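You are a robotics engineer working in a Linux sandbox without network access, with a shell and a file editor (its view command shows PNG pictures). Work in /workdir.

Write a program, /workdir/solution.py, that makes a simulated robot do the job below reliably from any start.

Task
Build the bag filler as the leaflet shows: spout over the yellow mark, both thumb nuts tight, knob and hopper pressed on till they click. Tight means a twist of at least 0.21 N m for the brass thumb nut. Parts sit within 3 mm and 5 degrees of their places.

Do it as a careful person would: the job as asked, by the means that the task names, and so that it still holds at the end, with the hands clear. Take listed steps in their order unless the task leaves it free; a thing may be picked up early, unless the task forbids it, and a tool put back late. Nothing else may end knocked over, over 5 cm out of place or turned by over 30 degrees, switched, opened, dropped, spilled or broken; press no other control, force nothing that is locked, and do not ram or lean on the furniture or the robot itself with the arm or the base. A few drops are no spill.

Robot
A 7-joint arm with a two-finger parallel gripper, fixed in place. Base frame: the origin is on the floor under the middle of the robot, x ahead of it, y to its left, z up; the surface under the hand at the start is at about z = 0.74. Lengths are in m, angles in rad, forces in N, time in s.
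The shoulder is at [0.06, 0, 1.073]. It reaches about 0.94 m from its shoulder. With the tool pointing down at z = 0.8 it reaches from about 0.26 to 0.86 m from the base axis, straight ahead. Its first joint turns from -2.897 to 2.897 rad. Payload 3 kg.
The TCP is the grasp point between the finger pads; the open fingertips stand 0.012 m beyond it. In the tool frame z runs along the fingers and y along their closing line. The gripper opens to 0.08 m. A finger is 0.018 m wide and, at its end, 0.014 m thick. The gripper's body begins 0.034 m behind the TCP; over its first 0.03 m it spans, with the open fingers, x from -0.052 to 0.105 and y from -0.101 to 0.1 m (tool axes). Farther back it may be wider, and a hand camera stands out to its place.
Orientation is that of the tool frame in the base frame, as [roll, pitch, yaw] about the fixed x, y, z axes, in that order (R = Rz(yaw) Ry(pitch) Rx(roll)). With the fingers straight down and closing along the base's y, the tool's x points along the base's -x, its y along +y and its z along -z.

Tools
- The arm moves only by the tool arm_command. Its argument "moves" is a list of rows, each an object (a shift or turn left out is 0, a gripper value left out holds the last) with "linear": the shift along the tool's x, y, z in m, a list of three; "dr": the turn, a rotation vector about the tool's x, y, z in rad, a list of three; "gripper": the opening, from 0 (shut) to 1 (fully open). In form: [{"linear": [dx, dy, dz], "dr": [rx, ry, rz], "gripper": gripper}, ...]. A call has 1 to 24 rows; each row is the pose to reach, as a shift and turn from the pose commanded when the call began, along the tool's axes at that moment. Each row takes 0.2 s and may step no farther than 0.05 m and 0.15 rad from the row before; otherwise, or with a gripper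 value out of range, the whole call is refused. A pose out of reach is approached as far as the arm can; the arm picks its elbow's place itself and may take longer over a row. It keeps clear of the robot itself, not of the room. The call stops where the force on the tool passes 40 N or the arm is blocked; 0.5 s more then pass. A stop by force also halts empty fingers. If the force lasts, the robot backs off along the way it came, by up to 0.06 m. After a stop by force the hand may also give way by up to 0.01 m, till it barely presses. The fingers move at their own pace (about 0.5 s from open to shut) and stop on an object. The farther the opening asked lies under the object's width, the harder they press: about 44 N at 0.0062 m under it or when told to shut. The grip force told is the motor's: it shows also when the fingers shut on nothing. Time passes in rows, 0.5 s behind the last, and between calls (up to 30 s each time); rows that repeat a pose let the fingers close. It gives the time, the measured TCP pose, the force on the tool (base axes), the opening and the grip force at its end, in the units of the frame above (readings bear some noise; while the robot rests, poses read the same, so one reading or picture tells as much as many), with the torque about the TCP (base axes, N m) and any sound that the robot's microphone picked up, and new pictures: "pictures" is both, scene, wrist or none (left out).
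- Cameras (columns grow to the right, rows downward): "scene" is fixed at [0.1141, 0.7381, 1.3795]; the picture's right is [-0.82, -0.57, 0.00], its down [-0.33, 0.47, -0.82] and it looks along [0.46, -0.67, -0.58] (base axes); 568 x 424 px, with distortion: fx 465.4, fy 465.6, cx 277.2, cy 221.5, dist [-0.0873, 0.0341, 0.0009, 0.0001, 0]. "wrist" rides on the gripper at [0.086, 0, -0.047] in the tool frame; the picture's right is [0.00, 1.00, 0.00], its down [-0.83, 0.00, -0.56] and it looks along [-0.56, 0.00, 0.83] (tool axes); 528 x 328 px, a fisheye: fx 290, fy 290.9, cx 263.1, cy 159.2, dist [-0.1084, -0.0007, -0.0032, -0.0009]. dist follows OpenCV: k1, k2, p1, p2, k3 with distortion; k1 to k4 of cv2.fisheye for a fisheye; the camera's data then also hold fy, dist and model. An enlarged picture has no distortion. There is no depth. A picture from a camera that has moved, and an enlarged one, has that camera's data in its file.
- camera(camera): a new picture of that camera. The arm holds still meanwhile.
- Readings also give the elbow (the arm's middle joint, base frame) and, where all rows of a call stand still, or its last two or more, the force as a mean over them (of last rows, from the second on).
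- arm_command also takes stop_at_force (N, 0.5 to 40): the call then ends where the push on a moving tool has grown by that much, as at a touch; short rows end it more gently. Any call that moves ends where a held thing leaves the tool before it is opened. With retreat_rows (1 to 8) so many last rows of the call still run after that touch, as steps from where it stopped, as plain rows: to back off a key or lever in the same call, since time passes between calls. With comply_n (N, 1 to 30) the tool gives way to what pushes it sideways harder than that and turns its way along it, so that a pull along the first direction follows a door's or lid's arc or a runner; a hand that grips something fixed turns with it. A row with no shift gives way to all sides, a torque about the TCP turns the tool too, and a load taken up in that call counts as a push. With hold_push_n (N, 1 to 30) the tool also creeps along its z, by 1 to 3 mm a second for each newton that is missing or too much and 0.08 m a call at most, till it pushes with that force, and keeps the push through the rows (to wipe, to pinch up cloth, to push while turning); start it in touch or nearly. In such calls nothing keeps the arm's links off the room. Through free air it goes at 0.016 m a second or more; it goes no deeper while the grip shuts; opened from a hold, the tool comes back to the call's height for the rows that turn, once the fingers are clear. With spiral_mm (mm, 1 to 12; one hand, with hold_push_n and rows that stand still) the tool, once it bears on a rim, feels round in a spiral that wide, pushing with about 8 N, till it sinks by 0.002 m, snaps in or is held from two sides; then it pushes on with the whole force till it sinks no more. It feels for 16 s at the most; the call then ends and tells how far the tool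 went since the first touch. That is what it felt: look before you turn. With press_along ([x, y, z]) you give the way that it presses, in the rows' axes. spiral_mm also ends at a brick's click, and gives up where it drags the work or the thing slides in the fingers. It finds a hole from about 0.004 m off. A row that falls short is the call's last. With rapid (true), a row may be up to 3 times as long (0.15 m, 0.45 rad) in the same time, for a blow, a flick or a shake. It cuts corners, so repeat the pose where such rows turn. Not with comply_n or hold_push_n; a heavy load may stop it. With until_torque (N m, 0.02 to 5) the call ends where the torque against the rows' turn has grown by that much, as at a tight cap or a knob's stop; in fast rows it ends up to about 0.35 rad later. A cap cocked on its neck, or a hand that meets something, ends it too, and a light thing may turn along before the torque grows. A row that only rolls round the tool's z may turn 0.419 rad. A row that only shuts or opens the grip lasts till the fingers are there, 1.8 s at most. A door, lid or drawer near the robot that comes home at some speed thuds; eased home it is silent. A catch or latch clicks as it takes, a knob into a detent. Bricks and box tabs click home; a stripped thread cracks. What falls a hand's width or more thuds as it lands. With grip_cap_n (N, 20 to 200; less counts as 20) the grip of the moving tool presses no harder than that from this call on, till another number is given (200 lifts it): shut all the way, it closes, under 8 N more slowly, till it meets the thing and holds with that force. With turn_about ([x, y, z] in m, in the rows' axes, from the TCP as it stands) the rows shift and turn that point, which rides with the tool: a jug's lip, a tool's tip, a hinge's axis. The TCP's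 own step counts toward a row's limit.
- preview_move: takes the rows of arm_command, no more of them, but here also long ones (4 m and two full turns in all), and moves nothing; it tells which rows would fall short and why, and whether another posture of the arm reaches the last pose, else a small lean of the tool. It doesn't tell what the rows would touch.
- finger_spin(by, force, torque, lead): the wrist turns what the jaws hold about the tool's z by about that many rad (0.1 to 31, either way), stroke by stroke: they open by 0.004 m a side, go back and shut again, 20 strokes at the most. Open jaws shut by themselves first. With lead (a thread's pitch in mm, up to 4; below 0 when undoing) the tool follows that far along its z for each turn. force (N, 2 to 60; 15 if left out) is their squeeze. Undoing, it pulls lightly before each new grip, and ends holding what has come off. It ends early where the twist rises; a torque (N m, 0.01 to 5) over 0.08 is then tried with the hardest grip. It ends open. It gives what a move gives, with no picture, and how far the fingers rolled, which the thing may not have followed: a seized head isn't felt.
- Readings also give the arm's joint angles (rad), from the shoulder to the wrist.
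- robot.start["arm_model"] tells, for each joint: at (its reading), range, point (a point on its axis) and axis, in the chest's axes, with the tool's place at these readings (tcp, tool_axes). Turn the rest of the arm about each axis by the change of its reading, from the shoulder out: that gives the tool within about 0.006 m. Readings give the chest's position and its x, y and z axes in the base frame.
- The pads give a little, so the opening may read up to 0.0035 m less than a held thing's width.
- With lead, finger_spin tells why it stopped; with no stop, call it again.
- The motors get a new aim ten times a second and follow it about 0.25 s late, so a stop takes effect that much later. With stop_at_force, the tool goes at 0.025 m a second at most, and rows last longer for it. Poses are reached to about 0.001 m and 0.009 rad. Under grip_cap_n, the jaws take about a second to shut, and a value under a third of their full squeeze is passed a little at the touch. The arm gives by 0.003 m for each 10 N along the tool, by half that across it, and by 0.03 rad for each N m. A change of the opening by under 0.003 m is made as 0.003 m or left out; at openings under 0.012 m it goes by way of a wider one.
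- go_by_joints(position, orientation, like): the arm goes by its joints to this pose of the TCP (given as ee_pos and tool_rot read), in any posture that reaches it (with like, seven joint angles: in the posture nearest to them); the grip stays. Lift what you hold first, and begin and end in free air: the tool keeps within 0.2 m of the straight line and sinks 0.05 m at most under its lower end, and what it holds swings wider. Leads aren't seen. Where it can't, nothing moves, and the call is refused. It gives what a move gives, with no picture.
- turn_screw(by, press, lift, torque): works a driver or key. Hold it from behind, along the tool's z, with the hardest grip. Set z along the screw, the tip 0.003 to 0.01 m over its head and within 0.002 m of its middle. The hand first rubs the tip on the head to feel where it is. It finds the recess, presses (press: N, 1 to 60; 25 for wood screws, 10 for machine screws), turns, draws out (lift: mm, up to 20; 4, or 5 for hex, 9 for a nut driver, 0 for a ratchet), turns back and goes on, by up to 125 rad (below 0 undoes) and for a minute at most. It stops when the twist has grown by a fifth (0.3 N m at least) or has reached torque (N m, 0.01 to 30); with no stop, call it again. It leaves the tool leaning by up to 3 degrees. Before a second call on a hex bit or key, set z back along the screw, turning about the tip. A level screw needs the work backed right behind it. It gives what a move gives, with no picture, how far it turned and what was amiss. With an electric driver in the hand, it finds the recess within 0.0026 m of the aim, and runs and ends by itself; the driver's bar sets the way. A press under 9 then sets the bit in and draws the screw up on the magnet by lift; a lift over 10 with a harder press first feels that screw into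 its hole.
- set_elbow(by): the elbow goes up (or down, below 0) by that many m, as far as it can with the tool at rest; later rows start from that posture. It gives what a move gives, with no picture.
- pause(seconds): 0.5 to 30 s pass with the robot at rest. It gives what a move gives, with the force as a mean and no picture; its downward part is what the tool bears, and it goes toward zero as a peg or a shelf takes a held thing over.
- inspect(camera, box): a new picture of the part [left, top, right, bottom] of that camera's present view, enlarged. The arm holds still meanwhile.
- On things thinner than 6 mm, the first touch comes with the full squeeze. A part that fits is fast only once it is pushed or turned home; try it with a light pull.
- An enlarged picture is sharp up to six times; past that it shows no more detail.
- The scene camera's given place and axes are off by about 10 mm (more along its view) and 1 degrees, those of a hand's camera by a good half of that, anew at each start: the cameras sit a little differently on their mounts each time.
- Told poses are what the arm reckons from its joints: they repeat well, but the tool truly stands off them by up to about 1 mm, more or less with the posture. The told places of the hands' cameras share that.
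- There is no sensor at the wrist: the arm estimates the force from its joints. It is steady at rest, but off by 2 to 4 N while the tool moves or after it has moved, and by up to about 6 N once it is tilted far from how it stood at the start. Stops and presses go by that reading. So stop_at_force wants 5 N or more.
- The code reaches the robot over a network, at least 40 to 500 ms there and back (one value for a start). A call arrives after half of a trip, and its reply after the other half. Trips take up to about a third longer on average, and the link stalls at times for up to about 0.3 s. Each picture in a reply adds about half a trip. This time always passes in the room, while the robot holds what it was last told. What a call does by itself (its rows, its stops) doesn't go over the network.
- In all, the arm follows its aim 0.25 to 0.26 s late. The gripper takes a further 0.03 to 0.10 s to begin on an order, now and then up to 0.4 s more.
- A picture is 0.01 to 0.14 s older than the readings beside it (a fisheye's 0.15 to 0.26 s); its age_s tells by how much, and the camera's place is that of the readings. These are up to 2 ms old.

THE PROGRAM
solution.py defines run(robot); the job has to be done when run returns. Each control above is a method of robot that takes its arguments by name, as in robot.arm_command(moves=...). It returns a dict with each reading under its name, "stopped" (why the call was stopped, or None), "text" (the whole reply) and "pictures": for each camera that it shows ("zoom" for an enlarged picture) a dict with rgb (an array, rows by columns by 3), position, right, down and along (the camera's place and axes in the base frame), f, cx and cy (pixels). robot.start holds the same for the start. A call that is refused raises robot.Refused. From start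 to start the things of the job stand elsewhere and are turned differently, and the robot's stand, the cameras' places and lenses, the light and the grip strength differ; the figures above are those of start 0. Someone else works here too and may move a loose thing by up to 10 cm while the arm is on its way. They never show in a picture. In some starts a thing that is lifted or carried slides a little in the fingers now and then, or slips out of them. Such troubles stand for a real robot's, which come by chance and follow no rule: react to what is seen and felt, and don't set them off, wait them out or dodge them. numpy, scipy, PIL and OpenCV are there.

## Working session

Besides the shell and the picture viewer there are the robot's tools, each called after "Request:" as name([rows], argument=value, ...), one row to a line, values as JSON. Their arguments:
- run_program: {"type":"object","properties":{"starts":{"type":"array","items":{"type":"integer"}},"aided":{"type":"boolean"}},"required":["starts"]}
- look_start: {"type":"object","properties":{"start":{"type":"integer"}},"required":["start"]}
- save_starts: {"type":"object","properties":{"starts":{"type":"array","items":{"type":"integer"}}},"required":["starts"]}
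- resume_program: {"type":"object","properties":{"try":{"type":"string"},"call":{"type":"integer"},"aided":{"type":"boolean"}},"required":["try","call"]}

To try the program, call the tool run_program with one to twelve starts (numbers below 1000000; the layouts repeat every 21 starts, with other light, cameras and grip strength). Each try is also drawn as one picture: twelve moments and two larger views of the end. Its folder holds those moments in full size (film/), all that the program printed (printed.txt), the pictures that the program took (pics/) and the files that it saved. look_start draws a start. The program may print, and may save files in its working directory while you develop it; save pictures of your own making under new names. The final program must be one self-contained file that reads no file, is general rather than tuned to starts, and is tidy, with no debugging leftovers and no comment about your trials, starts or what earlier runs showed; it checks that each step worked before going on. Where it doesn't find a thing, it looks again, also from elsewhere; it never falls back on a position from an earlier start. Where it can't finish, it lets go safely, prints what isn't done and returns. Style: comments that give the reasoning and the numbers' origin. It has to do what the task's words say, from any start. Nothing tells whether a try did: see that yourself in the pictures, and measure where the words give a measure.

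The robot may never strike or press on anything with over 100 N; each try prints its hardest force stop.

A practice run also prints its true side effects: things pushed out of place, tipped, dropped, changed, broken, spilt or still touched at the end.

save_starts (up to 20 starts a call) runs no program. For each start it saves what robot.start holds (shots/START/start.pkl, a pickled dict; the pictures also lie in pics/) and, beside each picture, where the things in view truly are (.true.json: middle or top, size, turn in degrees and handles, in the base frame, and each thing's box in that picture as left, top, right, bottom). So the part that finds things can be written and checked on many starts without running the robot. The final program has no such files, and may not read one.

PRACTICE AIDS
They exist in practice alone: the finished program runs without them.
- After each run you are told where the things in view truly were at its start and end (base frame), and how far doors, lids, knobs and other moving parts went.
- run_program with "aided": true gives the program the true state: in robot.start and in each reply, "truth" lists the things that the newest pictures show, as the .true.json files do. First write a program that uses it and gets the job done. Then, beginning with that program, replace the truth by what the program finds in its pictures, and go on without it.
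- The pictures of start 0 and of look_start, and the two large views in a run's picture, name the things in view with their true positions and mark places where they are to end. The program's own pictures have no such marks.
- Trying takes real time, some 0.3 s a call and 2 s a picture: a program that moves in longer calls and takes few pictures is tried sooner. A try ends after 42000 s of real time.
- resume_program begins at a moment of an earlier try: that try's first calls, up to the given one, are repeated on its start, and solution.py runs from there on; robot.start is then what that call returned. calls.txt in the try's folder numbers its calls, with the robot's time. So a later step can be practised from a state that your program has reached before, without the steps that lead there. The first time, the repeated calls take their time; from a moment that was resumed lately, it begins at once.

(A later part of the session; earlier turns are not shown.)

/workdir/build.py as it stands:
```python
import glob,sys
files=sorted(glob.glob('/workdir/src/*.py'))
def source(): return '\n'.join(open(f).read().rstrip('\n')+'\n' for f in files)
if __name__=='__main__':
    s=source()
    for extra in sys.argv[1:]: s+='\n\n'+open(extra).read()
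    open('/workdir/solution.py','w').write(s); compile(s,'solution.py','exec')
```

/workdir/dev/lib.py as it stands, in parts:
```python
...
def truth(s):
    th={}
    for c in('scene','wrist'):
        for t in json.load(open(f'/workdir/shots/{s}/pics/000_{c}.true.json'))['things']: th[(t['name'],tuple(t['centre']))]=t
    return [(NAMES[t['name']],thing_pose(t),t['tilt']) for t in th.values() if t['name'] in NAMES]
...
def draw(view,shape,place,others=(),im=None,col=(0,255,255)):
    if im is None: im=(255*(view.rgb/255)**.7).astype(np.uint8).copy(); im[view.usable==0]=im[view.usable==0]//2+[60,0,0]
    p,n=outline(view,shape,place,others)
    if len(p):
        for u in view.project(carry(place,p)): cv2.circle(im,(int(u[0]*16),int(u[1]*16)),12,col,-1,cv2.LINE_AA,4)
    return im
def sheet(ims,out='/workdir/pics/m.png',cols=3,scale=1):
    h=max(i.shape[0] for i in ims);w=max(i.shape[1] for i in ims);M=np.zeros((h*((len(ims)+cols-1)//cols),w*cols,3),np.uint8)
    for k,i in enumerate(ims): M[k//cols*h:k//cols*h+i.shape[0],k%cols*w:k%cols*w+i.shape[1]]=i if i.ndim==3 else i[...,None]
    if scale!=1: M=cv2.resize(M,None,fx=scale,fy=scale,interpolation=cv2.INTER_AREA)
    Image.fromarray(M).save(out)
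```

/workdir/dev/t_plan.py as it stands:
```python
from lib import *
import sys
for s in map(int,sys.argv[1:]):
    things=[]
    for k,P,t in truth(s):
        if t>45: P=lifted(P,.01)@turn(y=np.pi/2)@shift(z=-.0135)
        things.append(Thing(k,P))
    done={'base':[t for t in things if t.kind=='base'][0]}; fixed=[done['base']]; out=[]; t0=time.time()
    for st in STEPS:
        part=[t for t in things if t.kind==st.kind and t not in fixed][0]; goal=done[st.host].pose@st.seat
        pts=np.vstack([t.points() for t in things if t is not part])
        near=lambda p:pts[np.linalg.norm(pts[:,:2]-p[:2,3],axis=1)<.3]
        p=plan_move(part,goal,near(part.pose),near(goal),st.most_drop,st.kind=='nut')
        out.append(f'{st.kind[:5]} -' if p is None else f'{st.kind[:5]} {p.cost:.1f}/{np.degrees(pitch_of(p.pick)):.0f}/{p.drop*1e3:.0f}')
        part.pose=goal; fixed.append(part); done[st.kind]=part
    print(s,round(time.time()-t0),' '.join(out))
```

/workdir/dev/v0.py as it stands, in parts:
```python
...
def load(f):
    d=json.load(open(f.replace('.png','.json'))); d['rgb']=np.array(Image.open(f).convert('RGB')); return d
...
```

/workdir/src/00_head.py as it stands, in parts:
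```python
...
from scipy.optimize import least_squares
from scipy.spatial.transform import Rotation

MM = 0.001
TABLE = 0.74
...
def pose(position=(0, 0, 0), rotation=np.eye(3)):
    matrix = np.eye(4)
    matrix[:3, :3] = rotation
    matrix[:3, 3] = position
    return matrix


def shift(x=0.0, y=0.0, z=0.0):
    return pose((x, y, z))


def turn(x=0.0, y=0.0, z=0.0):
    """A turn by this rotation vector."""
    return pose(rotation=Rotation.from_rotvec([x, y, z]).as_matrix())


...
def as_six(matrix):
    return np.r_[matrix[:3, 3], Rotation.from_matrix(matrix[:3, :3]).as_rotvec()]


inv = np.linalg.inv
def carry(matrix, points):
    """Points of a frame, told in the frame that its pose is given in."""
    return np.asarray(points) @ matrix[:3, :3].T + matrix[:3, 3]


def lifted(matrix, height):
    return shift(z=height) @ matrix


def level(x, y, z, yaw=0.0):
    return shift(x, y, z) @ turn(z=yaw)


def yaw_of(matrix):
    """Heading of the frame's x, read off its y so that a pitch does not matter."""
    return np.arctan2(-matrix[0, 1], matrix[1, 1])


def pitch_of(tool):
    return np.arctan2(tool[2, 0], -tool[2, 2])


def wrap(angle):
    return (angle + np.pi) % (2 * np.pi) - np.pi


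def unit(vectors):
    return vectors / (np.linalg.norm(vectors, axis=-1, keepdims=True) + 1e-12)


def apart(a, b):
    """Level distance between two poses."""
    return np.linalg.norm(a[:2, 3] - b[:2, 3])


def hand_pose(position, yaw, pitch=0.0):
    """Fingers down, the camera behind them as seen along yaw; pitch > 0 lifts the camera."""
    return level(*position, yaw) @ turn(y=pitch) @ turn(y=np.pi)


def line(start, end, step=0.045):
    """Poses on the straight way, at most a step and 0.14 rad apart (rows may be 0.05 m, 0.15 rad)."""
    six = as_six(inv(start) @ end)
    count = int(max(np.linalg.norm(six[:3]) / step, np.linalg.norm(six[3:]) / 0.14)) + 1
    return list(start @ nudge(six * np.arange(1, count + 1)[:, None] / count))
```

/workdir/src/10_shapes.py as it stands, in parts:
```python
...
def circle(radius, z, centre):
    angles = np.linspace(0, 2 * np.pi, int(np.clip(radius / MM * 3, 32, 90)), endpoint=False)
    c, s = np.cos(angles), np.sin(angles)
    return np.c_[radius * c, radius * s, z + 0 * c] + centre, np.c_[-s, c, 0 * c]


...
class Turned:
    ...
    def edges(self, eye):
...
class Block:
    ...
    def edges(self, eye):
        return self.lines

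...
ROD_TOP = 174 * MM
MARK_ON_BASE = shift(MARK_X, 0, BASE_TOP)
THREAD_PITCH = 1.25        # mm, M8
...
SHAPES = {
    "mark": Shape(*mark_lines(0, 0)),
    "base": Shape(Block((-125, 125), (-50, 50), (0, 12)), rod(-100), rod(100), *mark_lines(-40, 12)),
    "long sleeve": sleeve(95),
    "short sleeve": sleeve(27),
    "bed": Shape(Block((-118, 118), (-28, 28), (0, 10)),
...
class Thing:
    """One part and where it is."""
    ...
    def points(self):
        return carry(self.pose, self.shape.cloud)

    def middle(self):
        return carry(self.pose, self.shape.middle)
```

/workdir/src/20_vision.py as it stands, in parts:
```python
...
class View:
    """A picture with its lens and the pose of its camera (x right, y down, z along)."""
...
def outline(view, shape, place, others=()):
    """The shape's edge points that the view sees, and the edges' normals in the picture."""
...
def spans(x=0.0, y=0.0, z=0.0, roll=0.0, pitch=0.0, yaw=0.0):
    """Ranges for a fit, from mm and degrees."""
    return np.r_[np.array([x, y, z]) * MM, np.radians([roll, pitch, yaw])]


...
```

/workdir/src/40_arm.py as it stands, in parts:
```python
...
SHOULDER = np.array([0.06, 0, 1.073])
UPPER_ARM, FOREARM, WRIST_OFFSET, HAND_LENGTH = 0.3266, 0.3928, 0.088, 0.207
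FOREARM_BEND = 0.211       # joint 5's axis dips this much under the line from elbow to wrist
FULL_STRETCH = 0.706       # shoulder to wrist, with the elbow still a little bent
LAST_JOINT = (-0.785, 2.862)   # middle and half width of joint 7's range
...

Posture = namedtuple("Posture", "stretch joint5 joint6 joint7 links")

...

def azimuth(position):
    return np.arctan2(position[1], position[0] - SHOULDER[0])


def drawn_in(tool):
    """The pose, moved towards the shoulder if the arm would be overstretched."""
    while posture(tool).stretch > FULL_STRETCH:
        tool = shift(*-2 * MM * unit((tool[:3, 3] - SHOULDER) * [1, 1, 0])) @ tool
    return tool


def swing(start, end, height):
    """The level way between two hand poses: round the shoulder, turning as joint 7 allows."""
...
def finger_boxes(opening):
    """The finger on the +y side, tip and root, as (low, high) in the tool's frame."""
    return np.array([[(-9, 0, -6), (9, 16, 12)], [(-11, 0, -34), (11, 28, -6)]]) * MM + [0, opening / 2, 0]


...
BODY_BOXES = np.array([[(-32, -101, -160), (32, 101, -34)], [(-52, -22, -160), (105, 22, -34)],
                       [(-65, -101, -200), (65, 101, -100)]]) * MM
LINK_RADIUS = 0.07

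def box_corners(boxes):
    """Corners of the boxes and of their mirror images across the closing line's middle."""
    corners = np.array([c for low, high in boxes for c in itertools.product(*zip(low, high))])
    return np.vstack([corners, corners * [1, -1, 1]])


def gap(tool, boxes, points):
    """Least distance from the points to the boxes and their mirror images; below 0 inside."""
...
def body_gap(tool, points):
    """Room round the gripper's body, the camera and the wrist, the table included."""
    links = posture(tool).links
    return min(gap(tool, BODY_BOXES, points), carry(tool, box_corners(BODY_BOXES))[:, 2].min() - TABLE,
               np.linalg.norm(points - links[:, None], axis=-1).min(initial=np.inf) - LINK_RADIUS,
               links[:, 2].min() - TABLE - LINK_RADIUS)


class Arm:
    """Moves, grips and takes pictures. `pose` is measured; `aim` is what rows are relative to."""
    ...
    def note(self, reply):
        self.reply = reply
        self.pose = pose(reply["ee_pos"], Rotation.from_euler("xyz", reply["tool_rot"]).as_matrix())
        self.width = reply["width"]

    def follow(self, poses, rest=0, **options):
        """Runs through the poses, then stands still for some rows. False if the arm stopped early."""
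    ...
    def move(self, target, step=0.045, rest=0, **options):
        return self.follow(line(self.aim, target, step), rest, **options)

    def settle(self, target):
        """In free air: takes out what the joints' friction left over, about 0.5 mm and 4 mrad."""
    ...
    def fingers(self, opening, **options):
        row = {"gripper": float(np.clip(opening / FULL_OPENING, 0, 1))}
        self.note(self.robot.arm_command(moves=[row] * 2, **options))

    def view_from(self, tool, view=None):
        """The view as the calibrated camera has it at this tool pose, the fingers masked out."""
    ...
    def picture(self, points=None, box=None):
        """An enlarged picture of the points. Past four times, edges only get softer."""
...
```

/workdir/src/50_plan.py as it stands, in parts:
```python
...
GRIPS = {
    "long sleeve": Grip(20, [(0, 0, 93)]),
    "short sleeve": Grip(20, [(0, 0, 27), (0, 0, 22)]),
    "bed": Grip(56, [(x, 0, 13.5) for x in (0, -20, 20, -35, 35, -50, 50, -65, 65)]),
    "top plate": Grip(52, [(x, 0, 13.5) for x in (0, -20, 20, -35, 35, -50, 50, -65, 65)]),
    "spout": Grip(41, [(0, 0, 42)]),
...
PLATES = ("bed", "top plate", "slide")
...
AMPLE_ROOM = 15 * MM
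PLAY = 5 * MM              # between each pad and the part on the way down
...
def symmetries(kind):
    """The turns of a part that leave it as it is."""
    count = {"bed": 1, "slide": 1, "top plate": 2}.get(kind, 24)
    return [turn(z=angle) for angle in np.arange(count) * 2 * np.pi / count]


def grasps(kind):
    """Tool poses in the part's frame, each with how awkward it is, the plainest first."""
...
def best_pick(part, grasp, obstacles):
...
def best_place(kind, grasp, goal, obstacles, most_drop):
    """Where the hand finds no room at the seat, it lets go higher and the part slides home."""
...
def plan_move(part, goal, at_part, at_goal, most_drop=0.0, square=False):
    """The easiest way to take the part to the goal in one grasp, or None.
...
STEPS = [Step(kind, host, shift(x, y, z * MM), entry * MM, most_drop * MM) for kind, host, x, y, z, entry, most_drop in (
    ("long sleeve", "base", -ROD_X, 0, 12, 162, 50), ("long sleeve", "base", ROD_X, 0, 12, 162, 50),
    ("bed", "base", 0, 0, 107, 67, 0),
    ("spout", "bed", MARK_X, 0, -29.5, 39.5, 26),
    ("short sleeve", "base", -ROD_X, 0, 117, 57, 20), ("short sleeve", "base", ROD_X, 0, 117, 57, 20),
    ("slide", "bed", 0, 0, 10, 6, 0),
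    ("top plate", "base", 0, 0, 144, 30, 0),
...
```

```bash
cd /workdir && python3 - <<'E'
p='src/40_arm.py'; s=open(p).read()
a=s.index("Posture = namedtuple"); b=s.index("def azimuth")
s=s[:a]+'''Posture = namedtuple("Posture", "stretch joint6 joint7 links")


def posture(tool):
    """About how the arm stands, its elbow up; links are the middles of balls round the wrist."""
    along = tool[:3, 2]
    hub = tool[:3, 3] - HAND_LENGTH * along
    outward = unit((hub - SHOULDER) * [1, 1, 0])
    offset = unit(outward - (outward @ along) * along)
    wrist = hub - WRIST_OFFSET * offset
    stretch = np.linalg.norm(wrist - SHOULDER)
    cosine = (FOREARM ** 2 + stretch ** 2 - UPPER_ARM ** 2) / (2 * FOREARM * stretch)
    rise = np.arcsin((wrist - SHOULDER)[2] / stretch) - np.arccos(min(cosine, 1)) - FOREARM_BEND
    forearm = outward * np.cos(rise) + [0, 0, np.sin(rise)]
    left = np.cross(offset, along)
    joint7 = np.arctan2(tool[:3, 1] @ offset, -tool[:3, 0] @ offset)
    # The forearm joins the wrist from the left, where it stands out by 0.13 m.
    links = [hub, wrist - 0.01 * left, wrist + 0.035 * left, wrist + 0.08 * left, wrist + 0.06 * left - 0.1 * forearm]
    return Posture(stretch, np.arctan2(forearm @ offset, forearm @ along),
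                   LAST_JOINT[0] + wrap(joint7 - LAST_JOINT[0]), np.array(links))


def reachable(tool):
    """The margins on the joints' ranges leave room for the arm's own choice of elbow."""
    arm = posture(tool)
    return (0.24 < arm.stretch < FULL_STRETCH and -0.3 < arm.joint6 < 2.8
            and abs(arm.joint7 - LAST_JOINT[0]) < LAST_JOINT[1] - 0.2)


'''+s[b:]
s=s.replace("LINK_RADIUS = 0.07","LINK_RADIUS = 0.056")
open(p,'w').write(s)
E
cd dev; python3 - <<'E'
s=open('t_plan.py').read()
s=s.replace("        part.pose=goal;","""        if p is None:
            G=grasps(st.kind); pk=[(round(np.degrees(pitch_of(g))),int(g[0,3]*1e3),best_pick(part,g,near(part.pose))) for a,g in G[:100]]
            out[-1]+=f" [picks {[x[:2] for x in pk if x[2]][:3]} r={np.hypot(part.pose[0,3]-.06,part.pose[1,3]):.2f} place {[(round(np.degrees(pitch_of(g))),int(g[0,3]*1e3)) for a,g in G[:40] if best_place(st.kind,g,goal,near(goal),st.most_drop)][:3]}]"
        part.pose=goal;""").replace("' '.join(out)","' '.join(o for o in out if ' -' in o or float(o[6:].split('/')[0])>4)")
s=s.replace("f'{st.kind[:5]} ","f'{st.kind[:5]:5} ")
open('t_plan.py','w').write(s)
E
python3 t_plan.py 0 3 5 6 10 12 14 18
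```

```text
0 32 nut   - [picks [(-5, 0), (-10, 0), (-15, 0)] r=0.65 place [(0, 0), (-5, 0), (5, 0)]]
3 22 nut   - [picks [(-10, 0), (-15, 0), (-20, 0)] r=0.65 place [(0, 0), (-5, 0), (5, 0)]]
5 39 bed   - [picks [] r=0.65 place [(0, -20), (-5, -20), (5, -20)]] short - [picks [] r=0.70 place [(0, 0), (0, 0), (-5, 0)]] nut   - [picks [(-5, 0), (-10, 0), (10, 0)] r=0.63 place [(0, 0), (-5, 0), (5, 0)]] nut   - [picks [(-5, 0), (-10, 0), (-15, 0)] r=0.66 place [(0, 0), (-5, 0), (5, 0)]]
6 20 short - [picks [] r=0.88 place [(0, 0), (0, 0), (-5, 0)]]
10 35 short - [picks [] r=0.85 place [(0, 0), (0, 0), (-5, 0)]] nut   - [picks [(-5, 0), (-10, 0), (10, 0)] r=0.70 place [(0, 0), (-5, 0), (5, 0)]] nut   - [picks [(-5, 0), (-10, 0), (-15, 0)] r=0.62 place [(0, 0), (-5, 0), (5, 0)]]
12 16 long  4.4/-20/37
14 28 long  4.1/-15/37 bed   - [picks [] r=0.78 place [(0, -20), (0, 20), (-5, -20)]] nut   - [picks [] r=0.76 place [(0, 0), (-5, 0), (5, 0)]]
18 24 slide - [picks [(25, -8), (30, -8)] r=0.51 place [(0, -8), (0, -30), (5, -8)]] nut   - [picks [(-20, 0), (20, 0), (-25, 0)] r=0.84 place [(0, 0), (-5, 0), (5, 0)]]
```

```bash
cd /workdir && sed -i 's/^FULL_STRETCH = 0.706/FULL_STRETCH = 0.714/' src/40_arm.py && cd dev && cat >> lib.py <<'E'
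def true_things(s):
    out=[]
    for k,P,t in truth(s):
        if t>45: P=lifted(P,.01)@turn(y=np.pi/2)@shift(z=-.0135)
        out.append(Thing(k,P))
    return out
def topmap(things,cloud=None,sc=600):
    im=np.full((int(.95*sc),int(.95*sc),3),255,np.uint8); b=[t for t in things if t.kind=='base'][0]; a=azimuth(b.pose[:3,3])-.15
    F=turn(z=-a)@shift(-.06); px=lambda p:(np.c_[.45-carry(F,p)[:,1],.98-carry(F,p)[:,0]]*sc).astype(int)
    for r in(.5,.6,.7,.8,.9): cv2.circle(im,(int(.45*sc),int(.98*sc)),int(r*sc),(220,220,220))
    if cloud is not None:
        cloud=cloud[np.argsort(cloud[:,2])]
        for u,c in zip(px(cloud),cv2.applyColorMap(np.clip((cloud[:,2:]-.74)*1000,0,255).astype(np.uint8),cv2.COLORMAP_TURBO)[:,0,::-1]): cv2.circle(im,tuple(u),1,c.tolist(),-1)
    for t in things:
        for u in px(t.points()): cv2.circle(im,tuple(u),0,(90,90,90))
        cv2.putText(im,t.kind[:3],tuple(px(t.middle()[None])[0]+[6,-6]),0,.4,(255,0,0))
    return im
E
python3 -c "
from lib import *
sheet([topmap(true_things(s)) for s in (5,10,14,18,6,12)])
for s in (5,10): print([ (t['centre'],t['yaw'],t['tilt'],t['size']) for t in json.load(open(f'../shots/{s}/pics/000_scene.true.json'))['things'] if t['name']=='short sleeve'])
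"
```

```text
[([0.58, 0.468, 0.749], 149.0, 90, [0.02, 0.02, 0.027]), ([0.762, 0.374, 0.753], 36.0, 0, [0.02, 0.02, 0.027])]
[([0.759, 0.466, 0.749], -173.0, 90, [0.02, 0.02, 0.027]), ([0.474, 0.136, 0.753], 154.0, 0, [0.02, 0.02, 0.027])]
```

View /workdir/pics/m.png

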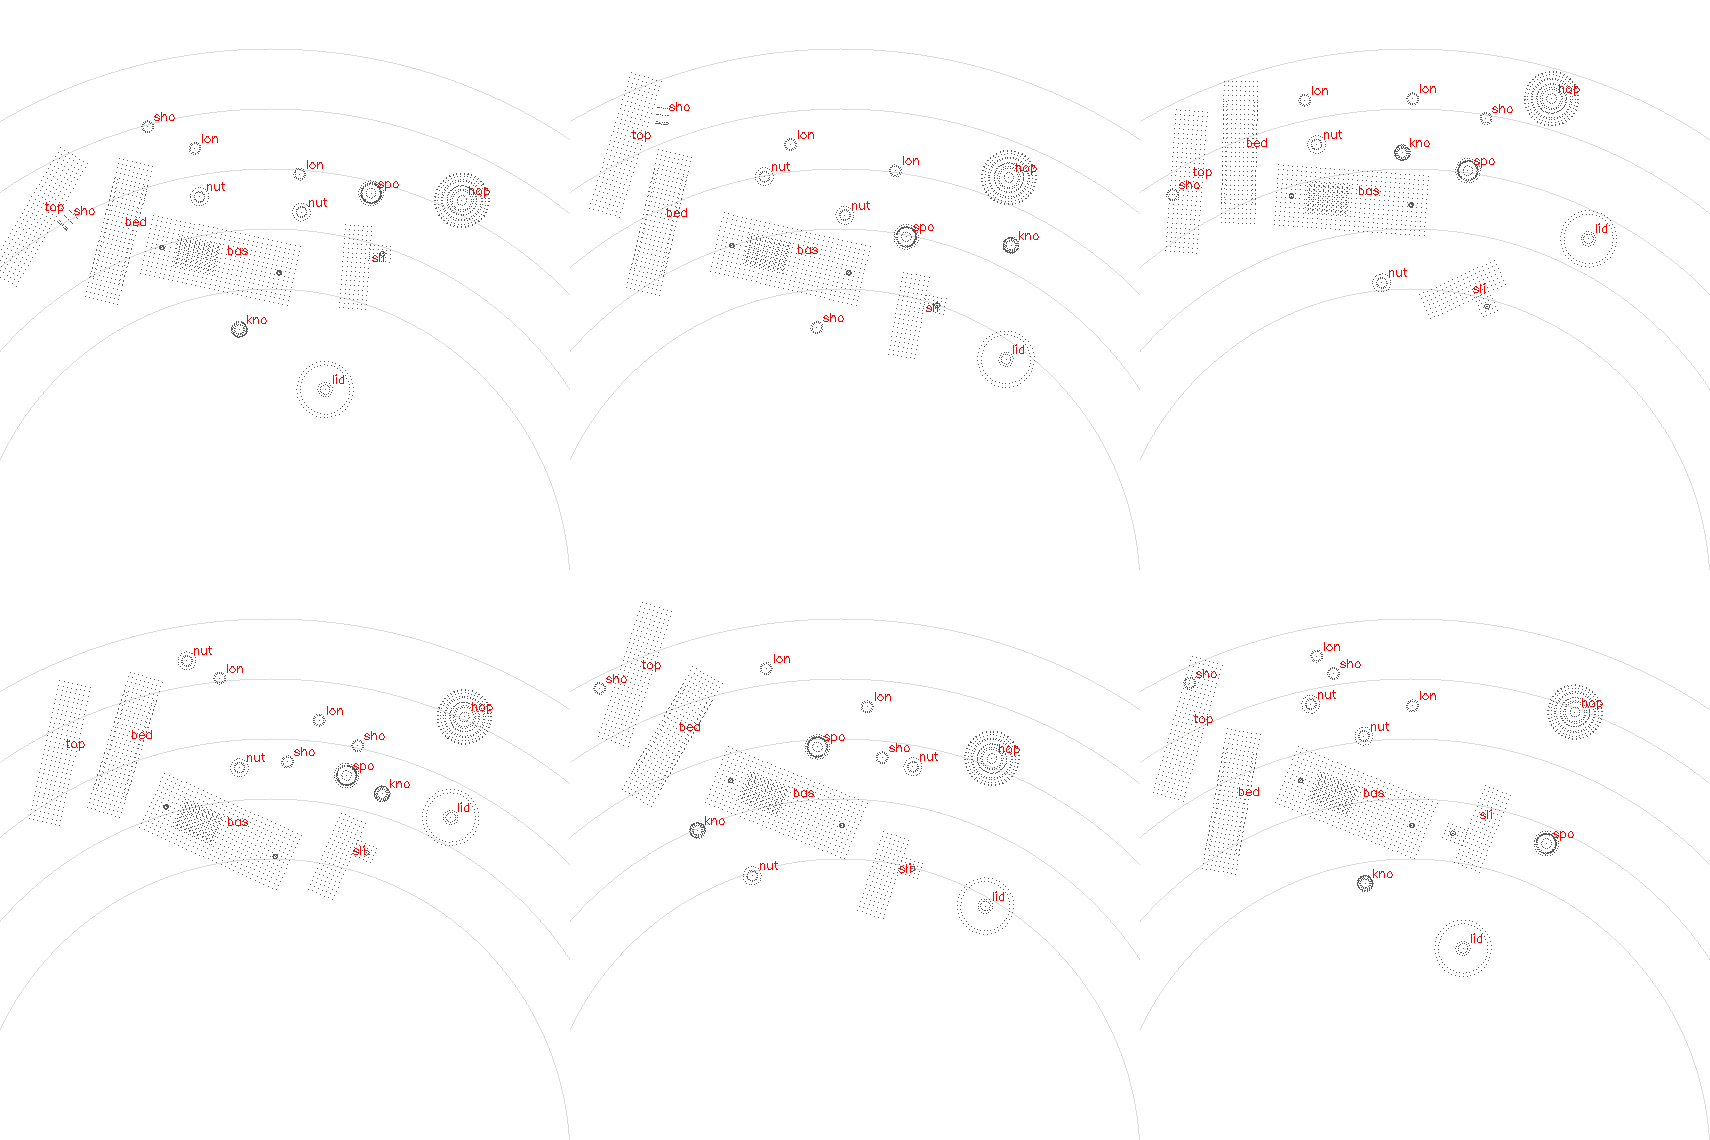

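```bash
cd /workdir/dev && cat > t_dbg.py <<'E'
from lib import *
for s,n in ((5,2),(14,2),(18,6),(14,8)):
    things=true_things(s); done={'base':[t for t in things if t.kind=='base'][0]}; fixed=[done['base']]
    for i,st in enumerate(STEPS):
        part=[t for t in things if t.kind==st.kind and t not in fixed][0]; goal=done[st.host].pose@st.seat
        if i==n: break
        part.pose=goal; fixed.append(part); done[st.kind]=part
    pts=np.vstack([t.points() for t in things if t is not part]); rows=[]
    for aw,g in grasps(part.kind):
      for sy in symmetries(part.kind):
        tool=part.pose@sy@g; a=posture(tool); op=GRIPS[part.kind].width*MM+PLAY
        if abs(pitch_of(g))>.7: continue
        v=[gap(tool,BODY_BOXES,pts),gap(tool,finger_boxes(op),pts),np.linalg.norm(pts-a.links[:,None],axis=-1).min()-LINK_RADIUS,gap(tool,BODY_BOXES,part.points()),FULL_STRETCH-a.stretch+.005,(2.66-abs(a.joint7+.785))*.02+.005]
        rows.append((-min(v),round(np.degrees(pitch_of(g))),int(g[0,3]*1e3),np.round(np.array(v)*1e3).tolist(),np.round(a[1:3],2).tolist(),bool(best_place(part.kind,g,goal,pts,0)) if part.kind!='nut' else 1))
    print(s,part.kind); [print('  ',r[1:]) for r in sorted(rows)[:5]]
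E
python3 t_dbg.py
```

```text
5 bed
   (10, 65, [23.0, 14.0, 14.0, 28.0, 69.0, 31.0], [0.95, 0.57], False)
   (15, 65, [23.0, 13.0, 28.0, 24.0, 54.0, 31.0], [1.08, 0.57], False)
   (20, 65, [20.0, 12.0, 42.0, 19.0, 38.0, 31.0], [1.22, 0.57], False)
   (25, 65, [18.0, 11.0, 57.0, 15.0, 21.0, 31.0], [1.38, 0.57], False)
   (-15, -65, [16.0, 6.0, 81.0, 24.0, 231.0, 27.0], [0.17, 0.8], False)
14 bed
   (-5, 0, [11.0, 9.0, 13.0, 24.0, 2.0, 19.0], [1.21, -2.75], False)
   (5, 0, [11.0, 9.0, 13.0, 27.0, 2.0, 35.0], [1.21, 0.39], False)
   (0, 0, [2.0, 9.0, 7.0, 31.0, 18.0, 35.0], [0.99, 0.39], False)
   (0, 0, [2.0, 9.0, 7.0, 31.0, 18.0, 19.0], [0.99, -2.75], False)
   (-10, -20, [2.0, 8.0, 16.0, 14.0, 4.0, 19.0], [1.28, -2.75], False)
18 slide
   (25, -8, [6.0, 23.0, 36.0, 10.0, 199.0, 39.0], [0.95, 0.18], False)
   (30, -8, [12.0, 22.0, 44.0, 4.0, 180.0, 39.0], [1.08, 0.19], False)
   (-25, -8, [6.0, 23.0, 36.0, 2.0, 199.0, 15.0], [0.95, -2.96], False)
   (35, -8, [16.0, 21.0, 53.0, -1.0, 161.0, 39.0], [1.2, 0.19], False)
   (-20, -8, [-2.0, 24.0, 31.0, 9.0, 219.0, 15.0], [0.83, -2.96], False)
14 nut
   (-10, 0, [33.0, 69.0, 87.0, 32.0, 311.0, 41.0], [0.03, 0.07], 1)
   (-10, 0, [33.0, 59.0, 87.0, 32.0, 310.0, 47.0], [0.04, -0.22], 1)
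   (-15, 0, [32.0, 66.0, 97.0, 31.0, 320.0, 35.0], [-0.09, 0.37], 1)
   (-15, 0, [42.0, 68.0, 100.0, 31.0, 322.0, 41.0], [-0.11, 0.07], 1)
   (-15, 0, [43.0, 60.0, 100.0, 31.0, 321.0, 47.0], [-0.1, -0.23], 1)
```

```bash
cd /workdir && sed -i 's/("bed", "base", 0, 0, 107, 67, 0)/("bed", "base", 0, 0, 107, 67, 26)/; s/("slide", "bed", 0, 0, 10, 6, 0)/("slide", "bed", 0, 0, 10, 6, 3)/' src/50_plan.py && cat > src/60_job.py <<'E'

# ---------------------------------------------------------------------------------------------
# The job
# ---------------------------------------------------------------------------------------------

CRUISE = TABLE + ROD_TOP + 18 * MM   # nothing hangs lower than this on the way
GUARD = 8                            # N; the force reading is off by up to 4 N on the move


class Trouble(Exception):
    """A step did not go as planned."""


class Job:
    def __init__(self, robot):
        self.robot = robot
        self.arm = Arm(robot)
        self.loose = []                   # parts still to be mounted
        self.built = []                   # the base and all that is on it
        self.clutter = np.zeros((0, 3))   # points on everything else
        self.table = None                 # outline of the table top, as far as it has been seen
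        self.held = self.grasp = None     # the part in the fingers, and the tool's pose in its frame

    # ----- Getting about -----

    def things(self, without=None):
        return [thing for thing in self.loose + self.built if thing not in (without, self.held)]

    def obstacles(self, near, without=None, radius=0.3):
        points = np.vstack([self.clutter] + [thing.points() for thing in self.things(without)])
        return points[np.linalg.norm(points[:, :2] - near[:2, 3], axis=1) < radius]

    def load_boxes(self):
        """Boxes round the fingers and what they hold."""
        boxes = list(finger_boxes(self.arm.width))
        if self.held:
            points = carry(inv(self.grasp), self.held.shape.cloud)
            points = np.vstack([points, points * [1, -1, 1]])
            boxes.append([points.min(0), points.max(0)])
        return np.array(boxes)

    def room(self, tool):
        points = self.obstacles(tool)
        return min(body_gap(tool, points), gap(tool, self.load_boxes(), points))

    def travel(self, target):
        """Straight up, over everything, and straight down to the target."""
        start = self.arm.aim
        stations = [start, target]
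        if apart(start, target) > 0.03 or np.linalg.norm(as_six(inv(start) @ target)[3:]) > 0.15:
            corners = box_corners(np.vstack([self.load_boxes(), BODY_BOXES]))
            lowest = min(carry(tool, corners)[:, 2].min() for tool in swing(start, target, 0))
            height = max(CRUISE - lowest, min(start[2, 3], target[2, 3]))
            while height < 1.15 and any(self.room(drawn_in(tool)) < AMPLE_ROOM for tool in swing(start, target, height)):
                height += 0.02
            way = swing(start, target, 0)
            heights = np.linspace(max(height, start[2, 3]), max(height, target[2, 3]), len(way))
            stations[1:1] = [lifted(tool, z) for tool, z in zip(way, heights)]
        path = [drawn_in(tool) for a, b in zip(stations, stations[1:]) for tool in line(a, b)]
        path = [tool for a, b in zip([start] + path, path) for tool in line(a, b, 0.049)]
        if not self.arm.follow(path, rest=2):
            raise Trouble(f"the arm stopped on its way ({self.arm.reply['stopped']})")

    # ----- Looking -----

    def occluders(self, thing, tool):
        others = [other for other in self.things(thing) if apart(other.pose, thing.pose) < 0.25]
        if self.held and self.held is not thing:
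            others.append(Thing(self.held.kind, tool @ inv(self.grasp)))
        return others

    def viewpoint(self, thing, like, slant, distance):
        """A free pose, much like the given one, that shows the thing `slant` off the tool's axis."""
        sight = np.array([-np.sin(slant), 0, np.cos(slant)]) * distance + self.arm.mount[:3, 3]
        options = [(0.15 * abs(twist) + 0.5 * abs(pitch - pitch_of(like)),
                    hand_pose(thing.middle(), yaw_of(like) + twist, pitch) @ shift(*-sight * farther))
                   for twist in np.arange(-6, 6) * np.pi / 6 for farther in (1, 1.3)
                   for pitch in (pitch_of(like), -0.3, 0, 0.3, 0.6)]
        best, least = None, np.inf
        for cost, tool in sorted(options, key=lambda option: option[0]):
            if cost >= least:
                break
            if reachable(tool) and self.room(tool) > AMPLE_ROOM:
                view = self.arm.view_from(tool)
                seen = len(outline(view, thing.shape, thing.pose, self.occluders(thing, tool))[0])
                cost += 2 * (1 - seen / len(thing.shape.edges((inv(thing.pose) @ view.pose)[:3, 3])[0]))
                if cost < least:
                    best, least = tool, cost
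        if best is None:
            raise Trouble(f"there is no view of the {thing.kind}")
        return best

    def picture_of(self, thing, margin=10 * MM):
        corners = thing.shape.corners + np.sign(thing.shape.corners - thing.shape.middle) * margin
        return self.arm.picture(carry(thing.pose, corners))

    def measure(self, thing, views, across, up=0.0, degrees=0.0):
        """Fits a standing or lying thing within so many mm and degrees; returns pose and support."""
        if thing.kind not in PLATES + ("base",) and thing.pose[2, 2] > 0.9:
            degrees = 0
        return fit(views, thing.shape, thing.pose, spans(across, across, up, yaw=degrees),
                   others=self.occluders(thing, self.arm.pose), frame=shift(*thing.middle()))

    def measure_in_hand(self):
        """The pads centre the part and square it up; it can still slide and tip between them."""
        part = self.held
        part.pose = self.arm.pose @ inv(self.grasp)
        found, support = fit([self.picture_of(part)], part.shape, part.pose, spans(4, 0.5, 4, pitch=4),
                             frame=self.arm.pose)
        print("   in hand", np.round(as_six(self.grasp @ inv(found) @ self.arm.pose @ inv(self.grasp @ inv(part.pose) @ self.arm.pose)) * 0, 1)[:0],
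              np.round(as_six(inv(self.arm.pose) @ found @ self.grasp) * 1e3, 1), round(support, 2))
        return inv(found) @ self.arm.pose, support

    # ----- Picking and setting down -----

    def inspect_part(self, part):
        """A first close look, from steeply above."""
        like = hand_pose((0, 0, 0), yaw_of(self.arm.aim) + azimuth(part.pose[:3, 3]) - azimuth(self.arm.aim[:3, 3]))
        self.travel(self.viewpoint(part, like, 0.3, 0.18 + 0.6 * np.ptp(part.shape.cloud, axis=0).max()))
        view = self.picture_of(part, 20 * MM)
        found, support = self.measure(part, [view], 10, degrees=5)
        print("   look", np.round((found - part.pose)[:3, 3] * 1e3, 1), round(support, 2))
        part.pose = found
        return view

    def pick(self, part, plan, first_view):
        """Returns the plan's place, which stays as planned."""
        arm = self.arm
        rise = part.points()[:, 2].max() + 35 * MM - plan.pick[2, 3]
        grasp = inv(part.pose) @ plan.pick
        arm.fingers(plan.opening)
        self.travel(lifted(plan.pick, rise))
        found, support = self.measure(part, [self.picture_of(part)], 3, degrees=1.5)
        print("   hover", np.round((found - part.pose)[:3, 3] * 1e3, 1), round(support, 2))
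        part.pose = found
        tool = part.pose @ grasp
        arm.settle(lifted(tool, rise))
        if not arm.move(tool, 5 * MM, rest=1, stop_at_force=GUARD):
            print("   stopped", arm.reply["stopped"], np.round(as_six(inv(tool) @ arm.pose) * 1e3, 1))
        arm.fingers(0, grip_cap_n=30 if part.kind == "hopper" else 200)
        print("   grip", arm.width, arm.reply["gripper_force"], arm.reply["force"], np.round(as_six(inv(tool) @ arm.pose) * 1e3, 1))
        self.held, self.grasp = part, grasp
        arm.move(drawn_in(lifted(tool, 40 * MM)), 10 * MM)
        self.measure_in_hand()

    def let_go(self):
        part, arm = self.held, self.arm
        arm.fingers(GRIPS[part.kind].width * MM + PLAY + 2 * MM)
        self.held = None

    def stage(self, part, view, step, goal):
        """Sets the part down where it can be gripped as its step needs."""
        points = self.obstacles(part.pose, part, 2.0)
        tree = cKDTree(points[:, :2])
        spots = []
        for radius, angle in itertools.product(np.arange(0.42, 0.7, 0.025), np.arange(-1.6, 1.6, 0.05)):
            for twist in (0, np.pi / 2) if part.kind in PLATES else (0,):
                angle += 0
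                place = level(SHOULDER[0] + radius * np.cos(angle), radius * np.sin(angle), TABLE, angle + twist)
                outline_points = carry(place, part.shape.cloud[::7])[:, :2]
                if all(cv2.pointPolygonTest(self.table, tuple(c), False) > 0 for c in carry(place, part.shape.corners)[:, :2]):
                    free = tree.query(outline_points)[0].min()
                    if free > 20 * MM:
                        spots.append((apart(place, part.pose) - 5 * min(free, 0.1), place))
        for _, place in sorted(spots, key=lambda spot: spot[0])[:40:4]:
            at_place = self.obstacles(place, part)
            if plan_move(Thing(part.kind, place), goal, at_place, self.obstacles(goal, part), step.most_drop, part.kind == "nut"):
                plan = plan_move(part, place, self.obstacles(part.pose, part), at_place, 2 * MM)
                if plan:
                    break
        else:
            raise Trouble(f"there is no way to grip the {part.kind}")
        print("   stage at", np.round(place[:3, 3], 3), round(np.degrees(pitch_of(plan.pick))))
        self.pick(part, plan, view)
        self.travel(lifted(plan.place, 30 * MM))
        self.arm.move(lifted(plan.place, plan.drop), 3 * MM, stop_at_force=GUARD)
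        part.pose = plan.place @ inv(self.grasp)
        part.pose = level(*part.pose[:2, 3], TABLE, yaw_of(part.pose))
        self.let_go()
        self.arm.move(lifted(self.arm.aim, 40 * MM), 10 * MM)

    # ----- Mounting -----

    def mount(self, step):
        arm = self.arm
        host = next(thing for thing in self.built if thing.kind == step.host)
        part = min((thing for thing in self.loose if thing.kind == step.kind), key=lambda thing: apart(thing.pose, host.pose))
        goal = host.pose @ step.seat
        for _ in range(2):
            view = self.inspect_part(part)
            plan = plan_move(part, goal, self.obstacles(part.pose, part), self.obstacles(goal, part), step.most_drop, part.kind == "nut")
            if plan:
                break
            self.stage(part, view, step, goal)
        print("   plan", round(plan.cost, 1), round(np.degrees(pitch_of(plan.pick))), round(plan.drop * 1e3))
        self.pick(part, plan, view)
        seat = inv(host.pose) @ plan.place @ inv(self.grasp)

        def tool_at(height):
            return lifted(host.pose @ seat, height) @ self.grasp

        self.travel(self.viewpoint(host, plan.place, 0.5, 0.25))
        found, support = self.measure(host, [self.picture_of(host)], 3, degrees=1.5)
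        print("   host", np.round(as_six(inv(host.pose) @ found) * 1e3, 1), round(support, 2))
        host.pose = found
        self.travel(tool_at(step.entry + 25 * MM))
        grasp, support = self.measure_in_hand()
        arm.picture(carry(host.pose @ seat, [[0.02, 0.02, step.entry], [-0.02, -0.02, step.entry]]))
        arm.move(tool_at(step.entry + 5 * MM), 10 * MM, rest=1)
        arm.settle(tool_at(step.entry + 5 * MM))
        end = plan.drop or -MM
        if arm.move(tool_at(max(step.entry - 6 * MM, end)), 1.5 * MM, stop_at_force=GUARD):
            arm.move(tool_at(end), 4 * MM, stop_at_force=GUARD)
        print("   down", arm.reply["stopped"], np.round((arm.pose - tool_at(0))[:3, 3] * 1e3, 1), arm.reply["force"], extra(arm.reply))
        if part.kind == "nut":
            for _ in range(6):
                arm.note(self.robot.finger_spin(by=31, force=15, torque=0.3, lead=THREAD_PITCH))
                arm.aim = arm.pose
                print("   spin", np.round((arm.pose - tool_at(0))[:3, 3] * 1e3, 1), arm.width, extra(arm.reply))
                if (arm.pose - tool_at(0))[2, 3] < 1.5 * MM:
                    break
        if part.kind in ("knob", "hopper"):
            arm.move(tool_at(-12 * MM), 1.5 * MM, stop_at_force=30 if part.kind == "knob" else 12)
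            print("   press", np.round((arm.pose - tool_at(0))[:3, 3] * 1e3, 1), arm.reply["force"], extra(arm.reply))
        self.let_go()
        part.pose = host.pose @ step.seat
        self.loose.remove(part)
        self.built.append(part)
        arm.move(lifted(arm.aim, 40 * MM), 10 * MM)
        if part.kind == "hopper":
            self.check(part)
            top = hand_pose(carry(part.pose, [0, 0, part.shape.height + 12 * MM]), yaw_of(plan.place))
            arm.fingers(73 * MM)
            self.travel(lifted(top, 15 * MM))
            arm.move(lifted(top, -14 * MM), 1.5 * MM, stop_at_force=35)
            print("   press", np.round((arm.pose - top)[:3, 3] * 1e3, 1), arm.reply["force"], extra(arm.reply))
            arm.move(lifted(arm.aim, 40 * MM), 10 * MM)
        self.check(part)

    def check(self, part):
        self.travel(self.viewpoint(part, self.arm.aim, 0.6, 0.15 + 0.6 * np.ptp(part.shape.cloud, axis=0).max()))
        found, support = self.measure(part, [self.picture_of(part)], 3, 4, 2)
        print("   check", np.round(as_six(inv(part.pose) @ found) * 1e3, 1), round(support, 2))
        if part.kind in ("bed", "slide", "top plate", "hopper"):
            part.pose = self.measure(part, [self.picture_of(part)], 3, 0, 2)[0]

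    def calibrate(self, base):
        views = []
        mark = Thing("mark", base @ MARK_ON_BASE)
        for twist, pitch, height, back in ((0, 0.3, 0.28, 0), (0, 0, 0.2, 0.05), (-1.5, 0, 0.2, 0.03), (-1.5, 0, 0.34, 0.03),
                                           (0, -0.2, 0.25, 0.12), (1.5, 0, 0.2, 0.03), (1.5, 0, 0.34, 0.03), (3, 0, 0.2, 0),
                                           (3, 0, 0.32, 0)):
            yaw = azimuth(mark.pose[:3, 3]) + twist
            self.travel(hand_pose(carry(level(*mark.pose[:3, 3], yaw), [-back, 0, height]), yaw, pitch))
            views.append(self.picture_of(mark, 25 * MM))
        self.arm.mount_error, base, scatter = calibrate(views, base)
        print("cal", np.round(as_six(self.arm.mount_error) * 1e3, 1), round(scatter * 1e3, 2))
        return base
E
sed -i 's/^from scipy.spatial.transform/from scipy.spatial import cKDTree\nfrom scipy.spatial.transform/' src/00_head.py
cat > dev/debug.py <<'E'
import pickle as _pk, time as _t
_LOG=[]
def extra(r):
    keys=('clock','ee_pos','tool_rot','force','mean force','ft_torque','width','gripper_force','joint angles','elbow','joints allow','chest','truth')
    return ' | '.join(l for l in r['text'].split('\n') if not l.startswith(keys))[:330]
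_fit=fit
def fit(views,shape,guess,spread,sigma=None,others=(),frame=None):
    r=_fit(views,shape,guess,spread,sigma,others,frame)
    kind=[k for k,v in SHAPES.items() if v is shape][0]
    if kind!='mark':
        _LOG.append(dict(kind=kind,guess=guess,spread=spread,sigma=sigma,frame=frame,others=[(o.kind,o.pose) for o in others],found=r[0],support=r[1],
          views=[dict(png=cv2.imencode('.jpg',v.rgb.astype(np.uint8),[1,97])[1],usable=cv2.imencode('.png',v.usable)[1],focal=v.focal,centre=v.centre,told=v.told,pose=v.pose) for v in views]))
    return r
def _save(): _pk.dump(_LOG,open('fits.pkl','wb'))
E
cat > dev/x_aided.py <<'E'
NAMES={'brass thumb nut':'nut','filler base':'base','green hopper lid':'lid','green portion slide':'slide','grey top plate':'top plate','hopper':'hopper','long sleeve':'long sleeve','short sleeve':'short sleeve','red slide knob':'knob','steel spout':'spout','white slide bed':'bed'}
def run(robot):
    job=Job(robot); tr=robot.start['truth']; tr=tr['things'] if isinstance(tr,dict) and 'things' in tr else tr
    for t in tr:
        if t['name'] not in NAMES: continue
        k=NAMES[t['name']]; T=level(*t['centre'][:2],t['foot_top_z'][0],np.radians(t['yaw']))
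        if k=='slide': T=T@shift(0,0.017,0)
        (job.built if k=='base' else job.loose).append(Thing(k,T))
    job.table=cv2.convexHull(np.vstack([t.points()[:,:2] for t in job.things()]).astype(np.float32))
    try:
        job.built[0].pose=job.calibrate(job.built[0].pose)
        for st in STEPS:
            print(st.kind,job.arm.reply['clock'],round(_t.process_time())); job.mount(st)
    finally: _save()
E
python3 - <<'E'
p='/workdir/src/60_job.py'; s=open(p).read()
a=s.index('        print("   in hand"'); b=s.index("        return inv(found) @ self.arm.pose, support")
s=s[:a]+'        print("   in hand", np.round(as_six(inv(self.arm.pose) @ found @ self.grasp) * 1e3, 1), round(support, 2))\n'+s[b:]
open(p,'w').write(s)
E
python3 build.py dev/debug.py dev/x_aided.py; head -c 600 shots/0/pics/000_scene.true.json
```

```text
{"time_s": 0.0, "things": [{"name": "filler base", "centre": [0.579, 0.159, 0.827], "size": [0.25, 0.1, 0.174], "yaw": -89.0, "tilt": 0, "foot_top_z": [0.74, 0.914], "box": [192, 177, 302, 317]}, {"name": "long sleeve", "centre": [0.76, 0.245, 0.795], "size": [0.02, 0.02, 0.095], "yaw": 90.0, "tilt": 0, "foot_top_z": [0.748, 0.843], "box": [147, 221, 164, 263]}, {"name": "short sleeve", "centre": [0.801, 0.44, 0.764], "size": [0.02, 0.02, 0.027], "yaw": 34.0, "tilt": 0, "foot_top_z": [0.75, 0.777], "box": [61, 291, 76, 308]}, {"name": "long sleeve", "centre": [0.76, 0.065, 0.795], "size": [0.0
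```

Request:
run_program(starts=[0], aided=true)

```text
start 0: the program crashed; ended at 253 s after 154 calls; force stops 0; side effects: none; picture: runs/009_start0/film.png
truly, at the start (base frame, m): filler base middle [0.579, 0.159, 0.827], turned -89.0 degrees; long sleeve middle [0.76, 0.245, 0.795], turned 90.0 degrees; short sleeve middle [0.801, 0.44, 0.764], turned 34.0 degrees; long sleeve middle [0.76, 0.065, 0.795], turned 90.0 degrees; short sleeve middle [0.492, 0.182, 0.753], turned 154.0 degrees; white slide bed middle [0.565, 0.345, 0.748], turned -2.0 degrees; steel spout middle [0.698, 0.0, 0.76], turned 95.0 degrees; green portion slide middle [0.543, -0.084, 0.756], turned -27.0 degrees; grey top plate middle [0.69, 0.442, 0.745], turned 11.0 degrees; green hopper lid middle [0.514, -0.261, 0.756], turned -48.0 degrees; brass thumb nut middle [0.682, 0.197, 0.748], turned -133.0 degrees; brass thumb nut middle [0.662, -0.072, 0.748], turned -15.0 degrees; red slide knob middle [0.696, 0.093, 0.756], turned 82.0 degrees; hopper middle [0.709, -0.165, 0.779], turned -175.0 degrees; grinding cone middle [0.655, -0.305, 0.783], turned -90.0 degrees; wooden mill drawer middle [0.596, -0.405, 0.762], turned -90.0 degrees
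truly, at the end (base frame, m): filler base middle [0.579, 0.159, 0.827], turned -89.0 degrees; long sleeve middle [0.576, 0.259, 0.801], turned 89.0 degrees; short sleeve middle [0.801, 0.44, 0.764], turned 34.0 degrees; long sleeve middle [0.581, 0.06, 0.801], turned 91.0 degrees; short sleeve middle [0.503, 0.249, 0.753], turned 155.0 degrees; white slide bed middle [0.579, 0.159, 0.857], turned -89.0 degrees; steel spout middle [0.579, 0.2, 0.838], turned 137.0 degrees; green portion slide middle [0.543, -0.084, 0.756], turned -27.0 degrees; grey top plate middle [0.69, 0.442, 0.745], turned 11.0 degrees; green hopper lid middle [0.514, -0.261, 0.756], turned -48.0 degrees; brass thumb nut middle [0.682, 0.197, 0.748], turned -133.0 degrees; hopper middle [0.709, -0.165, 0.779], turned -175.0 degrees; leaflet middle [0.902, 0.162, 0.873], turned -90.0 degrees; peg board middle [0.76, 0.155, 0.755], turned -90.0 degrees
in hand [-1.8  0.1  2.5 -0.  -4.8  0. ] 0.88
   down stopped in row 8: the force on the tool changed by as much as was asked; the commanded pose now lies on the row's line, as far along as the tool got [ 0.3 -1.2 66.1] [-0.4, -2.5, -1.1] stopped in row 8: the force on the tool changed by as much as was asked; the commanded pose now lies on the row's line, as far along as the tool got
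   check [ 0.3 -1.2 -0.5 -0.   0.  -4.5] 0.93
spout 162.6 32
   look [-0.3 -0.8 -0. ] 0.71
   plan 1.7 -5 19
   hover [-1.8 -0.1 -0. ] 0.44
   grip 0.0391 44.2 [-0.1, 0.2, 1.3] [-0.5  0.1  0.1  1.9  3.3  3.7]
   in hand [-1.3  0.2  1.2 -0.  -3.2  0. ] 0.76
   host [-0.6  0.5 -0.   0.  -0.   0. ] 0.92
   in hand [-0.8  0.2  1.3 -0.  -2.4  0. ] 0.73
   down None [-0.1 -0.2 19.8] [0.5, 0.0, 1.1] 
   check [ 0.  -0.2 -1.3 -0.   0.   0. ] 0.0
short sleeve 206.3 40
   look [-0.7 -1.1 -0. ] 0.96
   plan 1.6 -10 0
   hover [2.9 1.8 0. ] 0.17
   grip 0.0 32.7 [0.7, 0.9, 0.3] [ 0.3 -0.1 -0.   0.8  1.5  1.2]
   in hand [ 3.3 -0.   2.9  0.  14.4 -0. ] 0.24
   host [-0.1 -0.9 -0.   0.   0.  -6.9] 0.74
   in hand [ 0.6  0.3  0.5 -0.  -5.4  0. ] 0.41
   down stopped in row 4: the force on the tool changed by as much as was asked; the commanded pose now lies on the row's line, as far along as the tool got [-0.5 -0.7 43.2] [0.9, 0.7, 0.8] stopped in row 4: the force on the tool changed by as much as was asked; the commanded pose now lies on the row's line, as far along as the tool got
   check [-0.   1.6  3.9  0.  -0.  -0. ] 0.11
short sleeve 249.8 51
Traceback (most recent call last):
  File "solution.py", line 1100, in run
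    print(st.kind,job.arm.reply['clock'],round(_t.process_time())); job.mount(st)
                                                                    ~~~~~~~~~^^^^
  File "solution.py", line 1001, in mount
    view = self.inspect_part(part)
  File "solution.py", line 930, in inspect_part
    self.travel(self.viewpoint(part, like, 0.3, 0.18 + 0.6 * np.ptp(part.shape.cloud, axis=0).max()))
    ~~~~~~~~~~~^^^^^^^^^^^^^^^^^^^^^^^^^^^^^^^^^^^^^^^^^^^^^^^^^^^^^^^^^^^^^^^^^^^^^^^^^^^^^^^^^^^^^^
  File "solution.py", line 874, in travel
    raise Trouble(f"the arm stopped on its way ({self.arm.reply['stopped']})")
<run_path>.Trouble: the arm stopped on its way (None)
```

```bash
cd /workdir; head -32 runs/009_start0/printed.txt | cut -c1-170; cat >> dev/lib.py <<'E'
def load_fits(run):
    L=pickle.load(open(f'/workdir/runs/{run}/fits.pkl','rb'))
    for e in L:
        vs=[]
        for d in e['views']:
            v=View(dict(rgb=cv2.imdecode(d['png'],1),f=d['focal'][0],fy=d['focal'][1],cx=d['centre'][0],cy=d['centre'][1],position=d['told'][:3,3],right=d['told'][:3,0],down=d['told'][:3,1],along=d['told'][:3,2]))
            v.pose=d['pose']; v.usable=cv2.imdecode(d['usable'],0); vs.append(v)
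        e['views']=vs; e['others']=[Thing(*o) for o in e['others']]
    return L
def show_fits(run,idx=None,cols=6,size=330,guess=False):
    L=load_fits(run); ims=[]
    for i in (range(len(L)) if idx is None else idx):
        e=L[i]; v=e['views'][-1]; im=draw(v,SHAPES[e['kind']],e['found'],e['others'])
        if guess: draw(v,SHAPES[e['kind']],e['guess'],e['others'],im,(255,0,0))
        k=size/max(im.shape); im=cv2.resize(im,None,fx=k,fy=k,interpolation=cv2.INTER_AREA); cv2.putText(im,f"{i} {e['support']:.2f}",(3,14),0,.5,(255,255,0),1); ims.append(im)
    sheet(ims,cols=cols)
E
cd dev; python3 -c "
from lib import *
show_fits('009_start0',size=320)"
```

```text
cal [  1.2   0.2  -3.2   3.5  13.3 -21. ] 0.13
long sleeve 26.8 6
   look [-0.2 -0.3 -0. ] 0.71
   plan 3.2 0 38
   hover [-0.8 -1.7 -0. ] 0.87
   grip 0.0181 44.2 [1.1, 1.2, 1.5] [ 0.7 -0.1  0.1  3.6  1.  -3.4]
   in hand [-3.7 -0.3  2.4 -0.   0.7  0. ] 0.93
   host [-0.2 -0.5 -0.  -0.  -0.  -2.2] 0.78
   in hand [-3.4 -0.2  2.7 -0.   2.3  0. ] 0.93
   down stopped in row 7: the force on the tool changed by as much as was asked; the commanded pose now lies on the row's line, as far along as the tool got [  0.4  -0.3 
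   check [-0.1  0.3  0.1 -0.   0.  -0. ] 0.78
long sleeve 70.2 12
   look [-0.4 -1.  -0. ] 0.9
   plan 3.2 0 38
   hover [-0.9 -0.9 -0. ] 0.86
   grip 0.0193 43.8 [-0.2, 0.8, 1.0] [ 0.1  0.2  0.3 -5.6  5.   3.8]
   in hand [-3.3 -0.6  2.7  0.   5.2 -0. ] 0.94
   host [ 0.3  0.4 -0.  -0.  -0.   0. ] 0.77
   in hand [-3.  -0.5  2.6 -0.   4.8  0. ] 0.95
   down None [-0.8 -0.8 38. ] [-4.2, -0.7, 1.4] 
   check [-1.1 -0.  -0.5 -0.   0.  -0. ] 0.89
bed 113.8 19
   look [ 0.1 -1.5 -0. ] 0.76
   plan 3.9 5 25
   hover [ 1.4  1.4 -0. ] 0.52
   grip 0.0559 44.1 [0.6, 2.1, 1.9] [ 0.4  0.  -0.1 -1.3  1.7 -3.5]
   in hand [-2.7  0.7  2.  -0.  -2.4  0. ] 0.69
   host [-0.6  1.2 -0.   0.  -0.   3. ] 0.22
   in hand [-1.8  0.1  2.5 -0.  -4.8  0. ] 0.88
   down stopped in row 8: the force on the tool changed by as much as was asked; the commanded pose now lies on the row's line, as far along as the tool got [ 0.3 -1.2 66
   check [ 0.3 -1.2 -0.5 -0.   0.  -4.5] 0.93
spout 162.6 32
```

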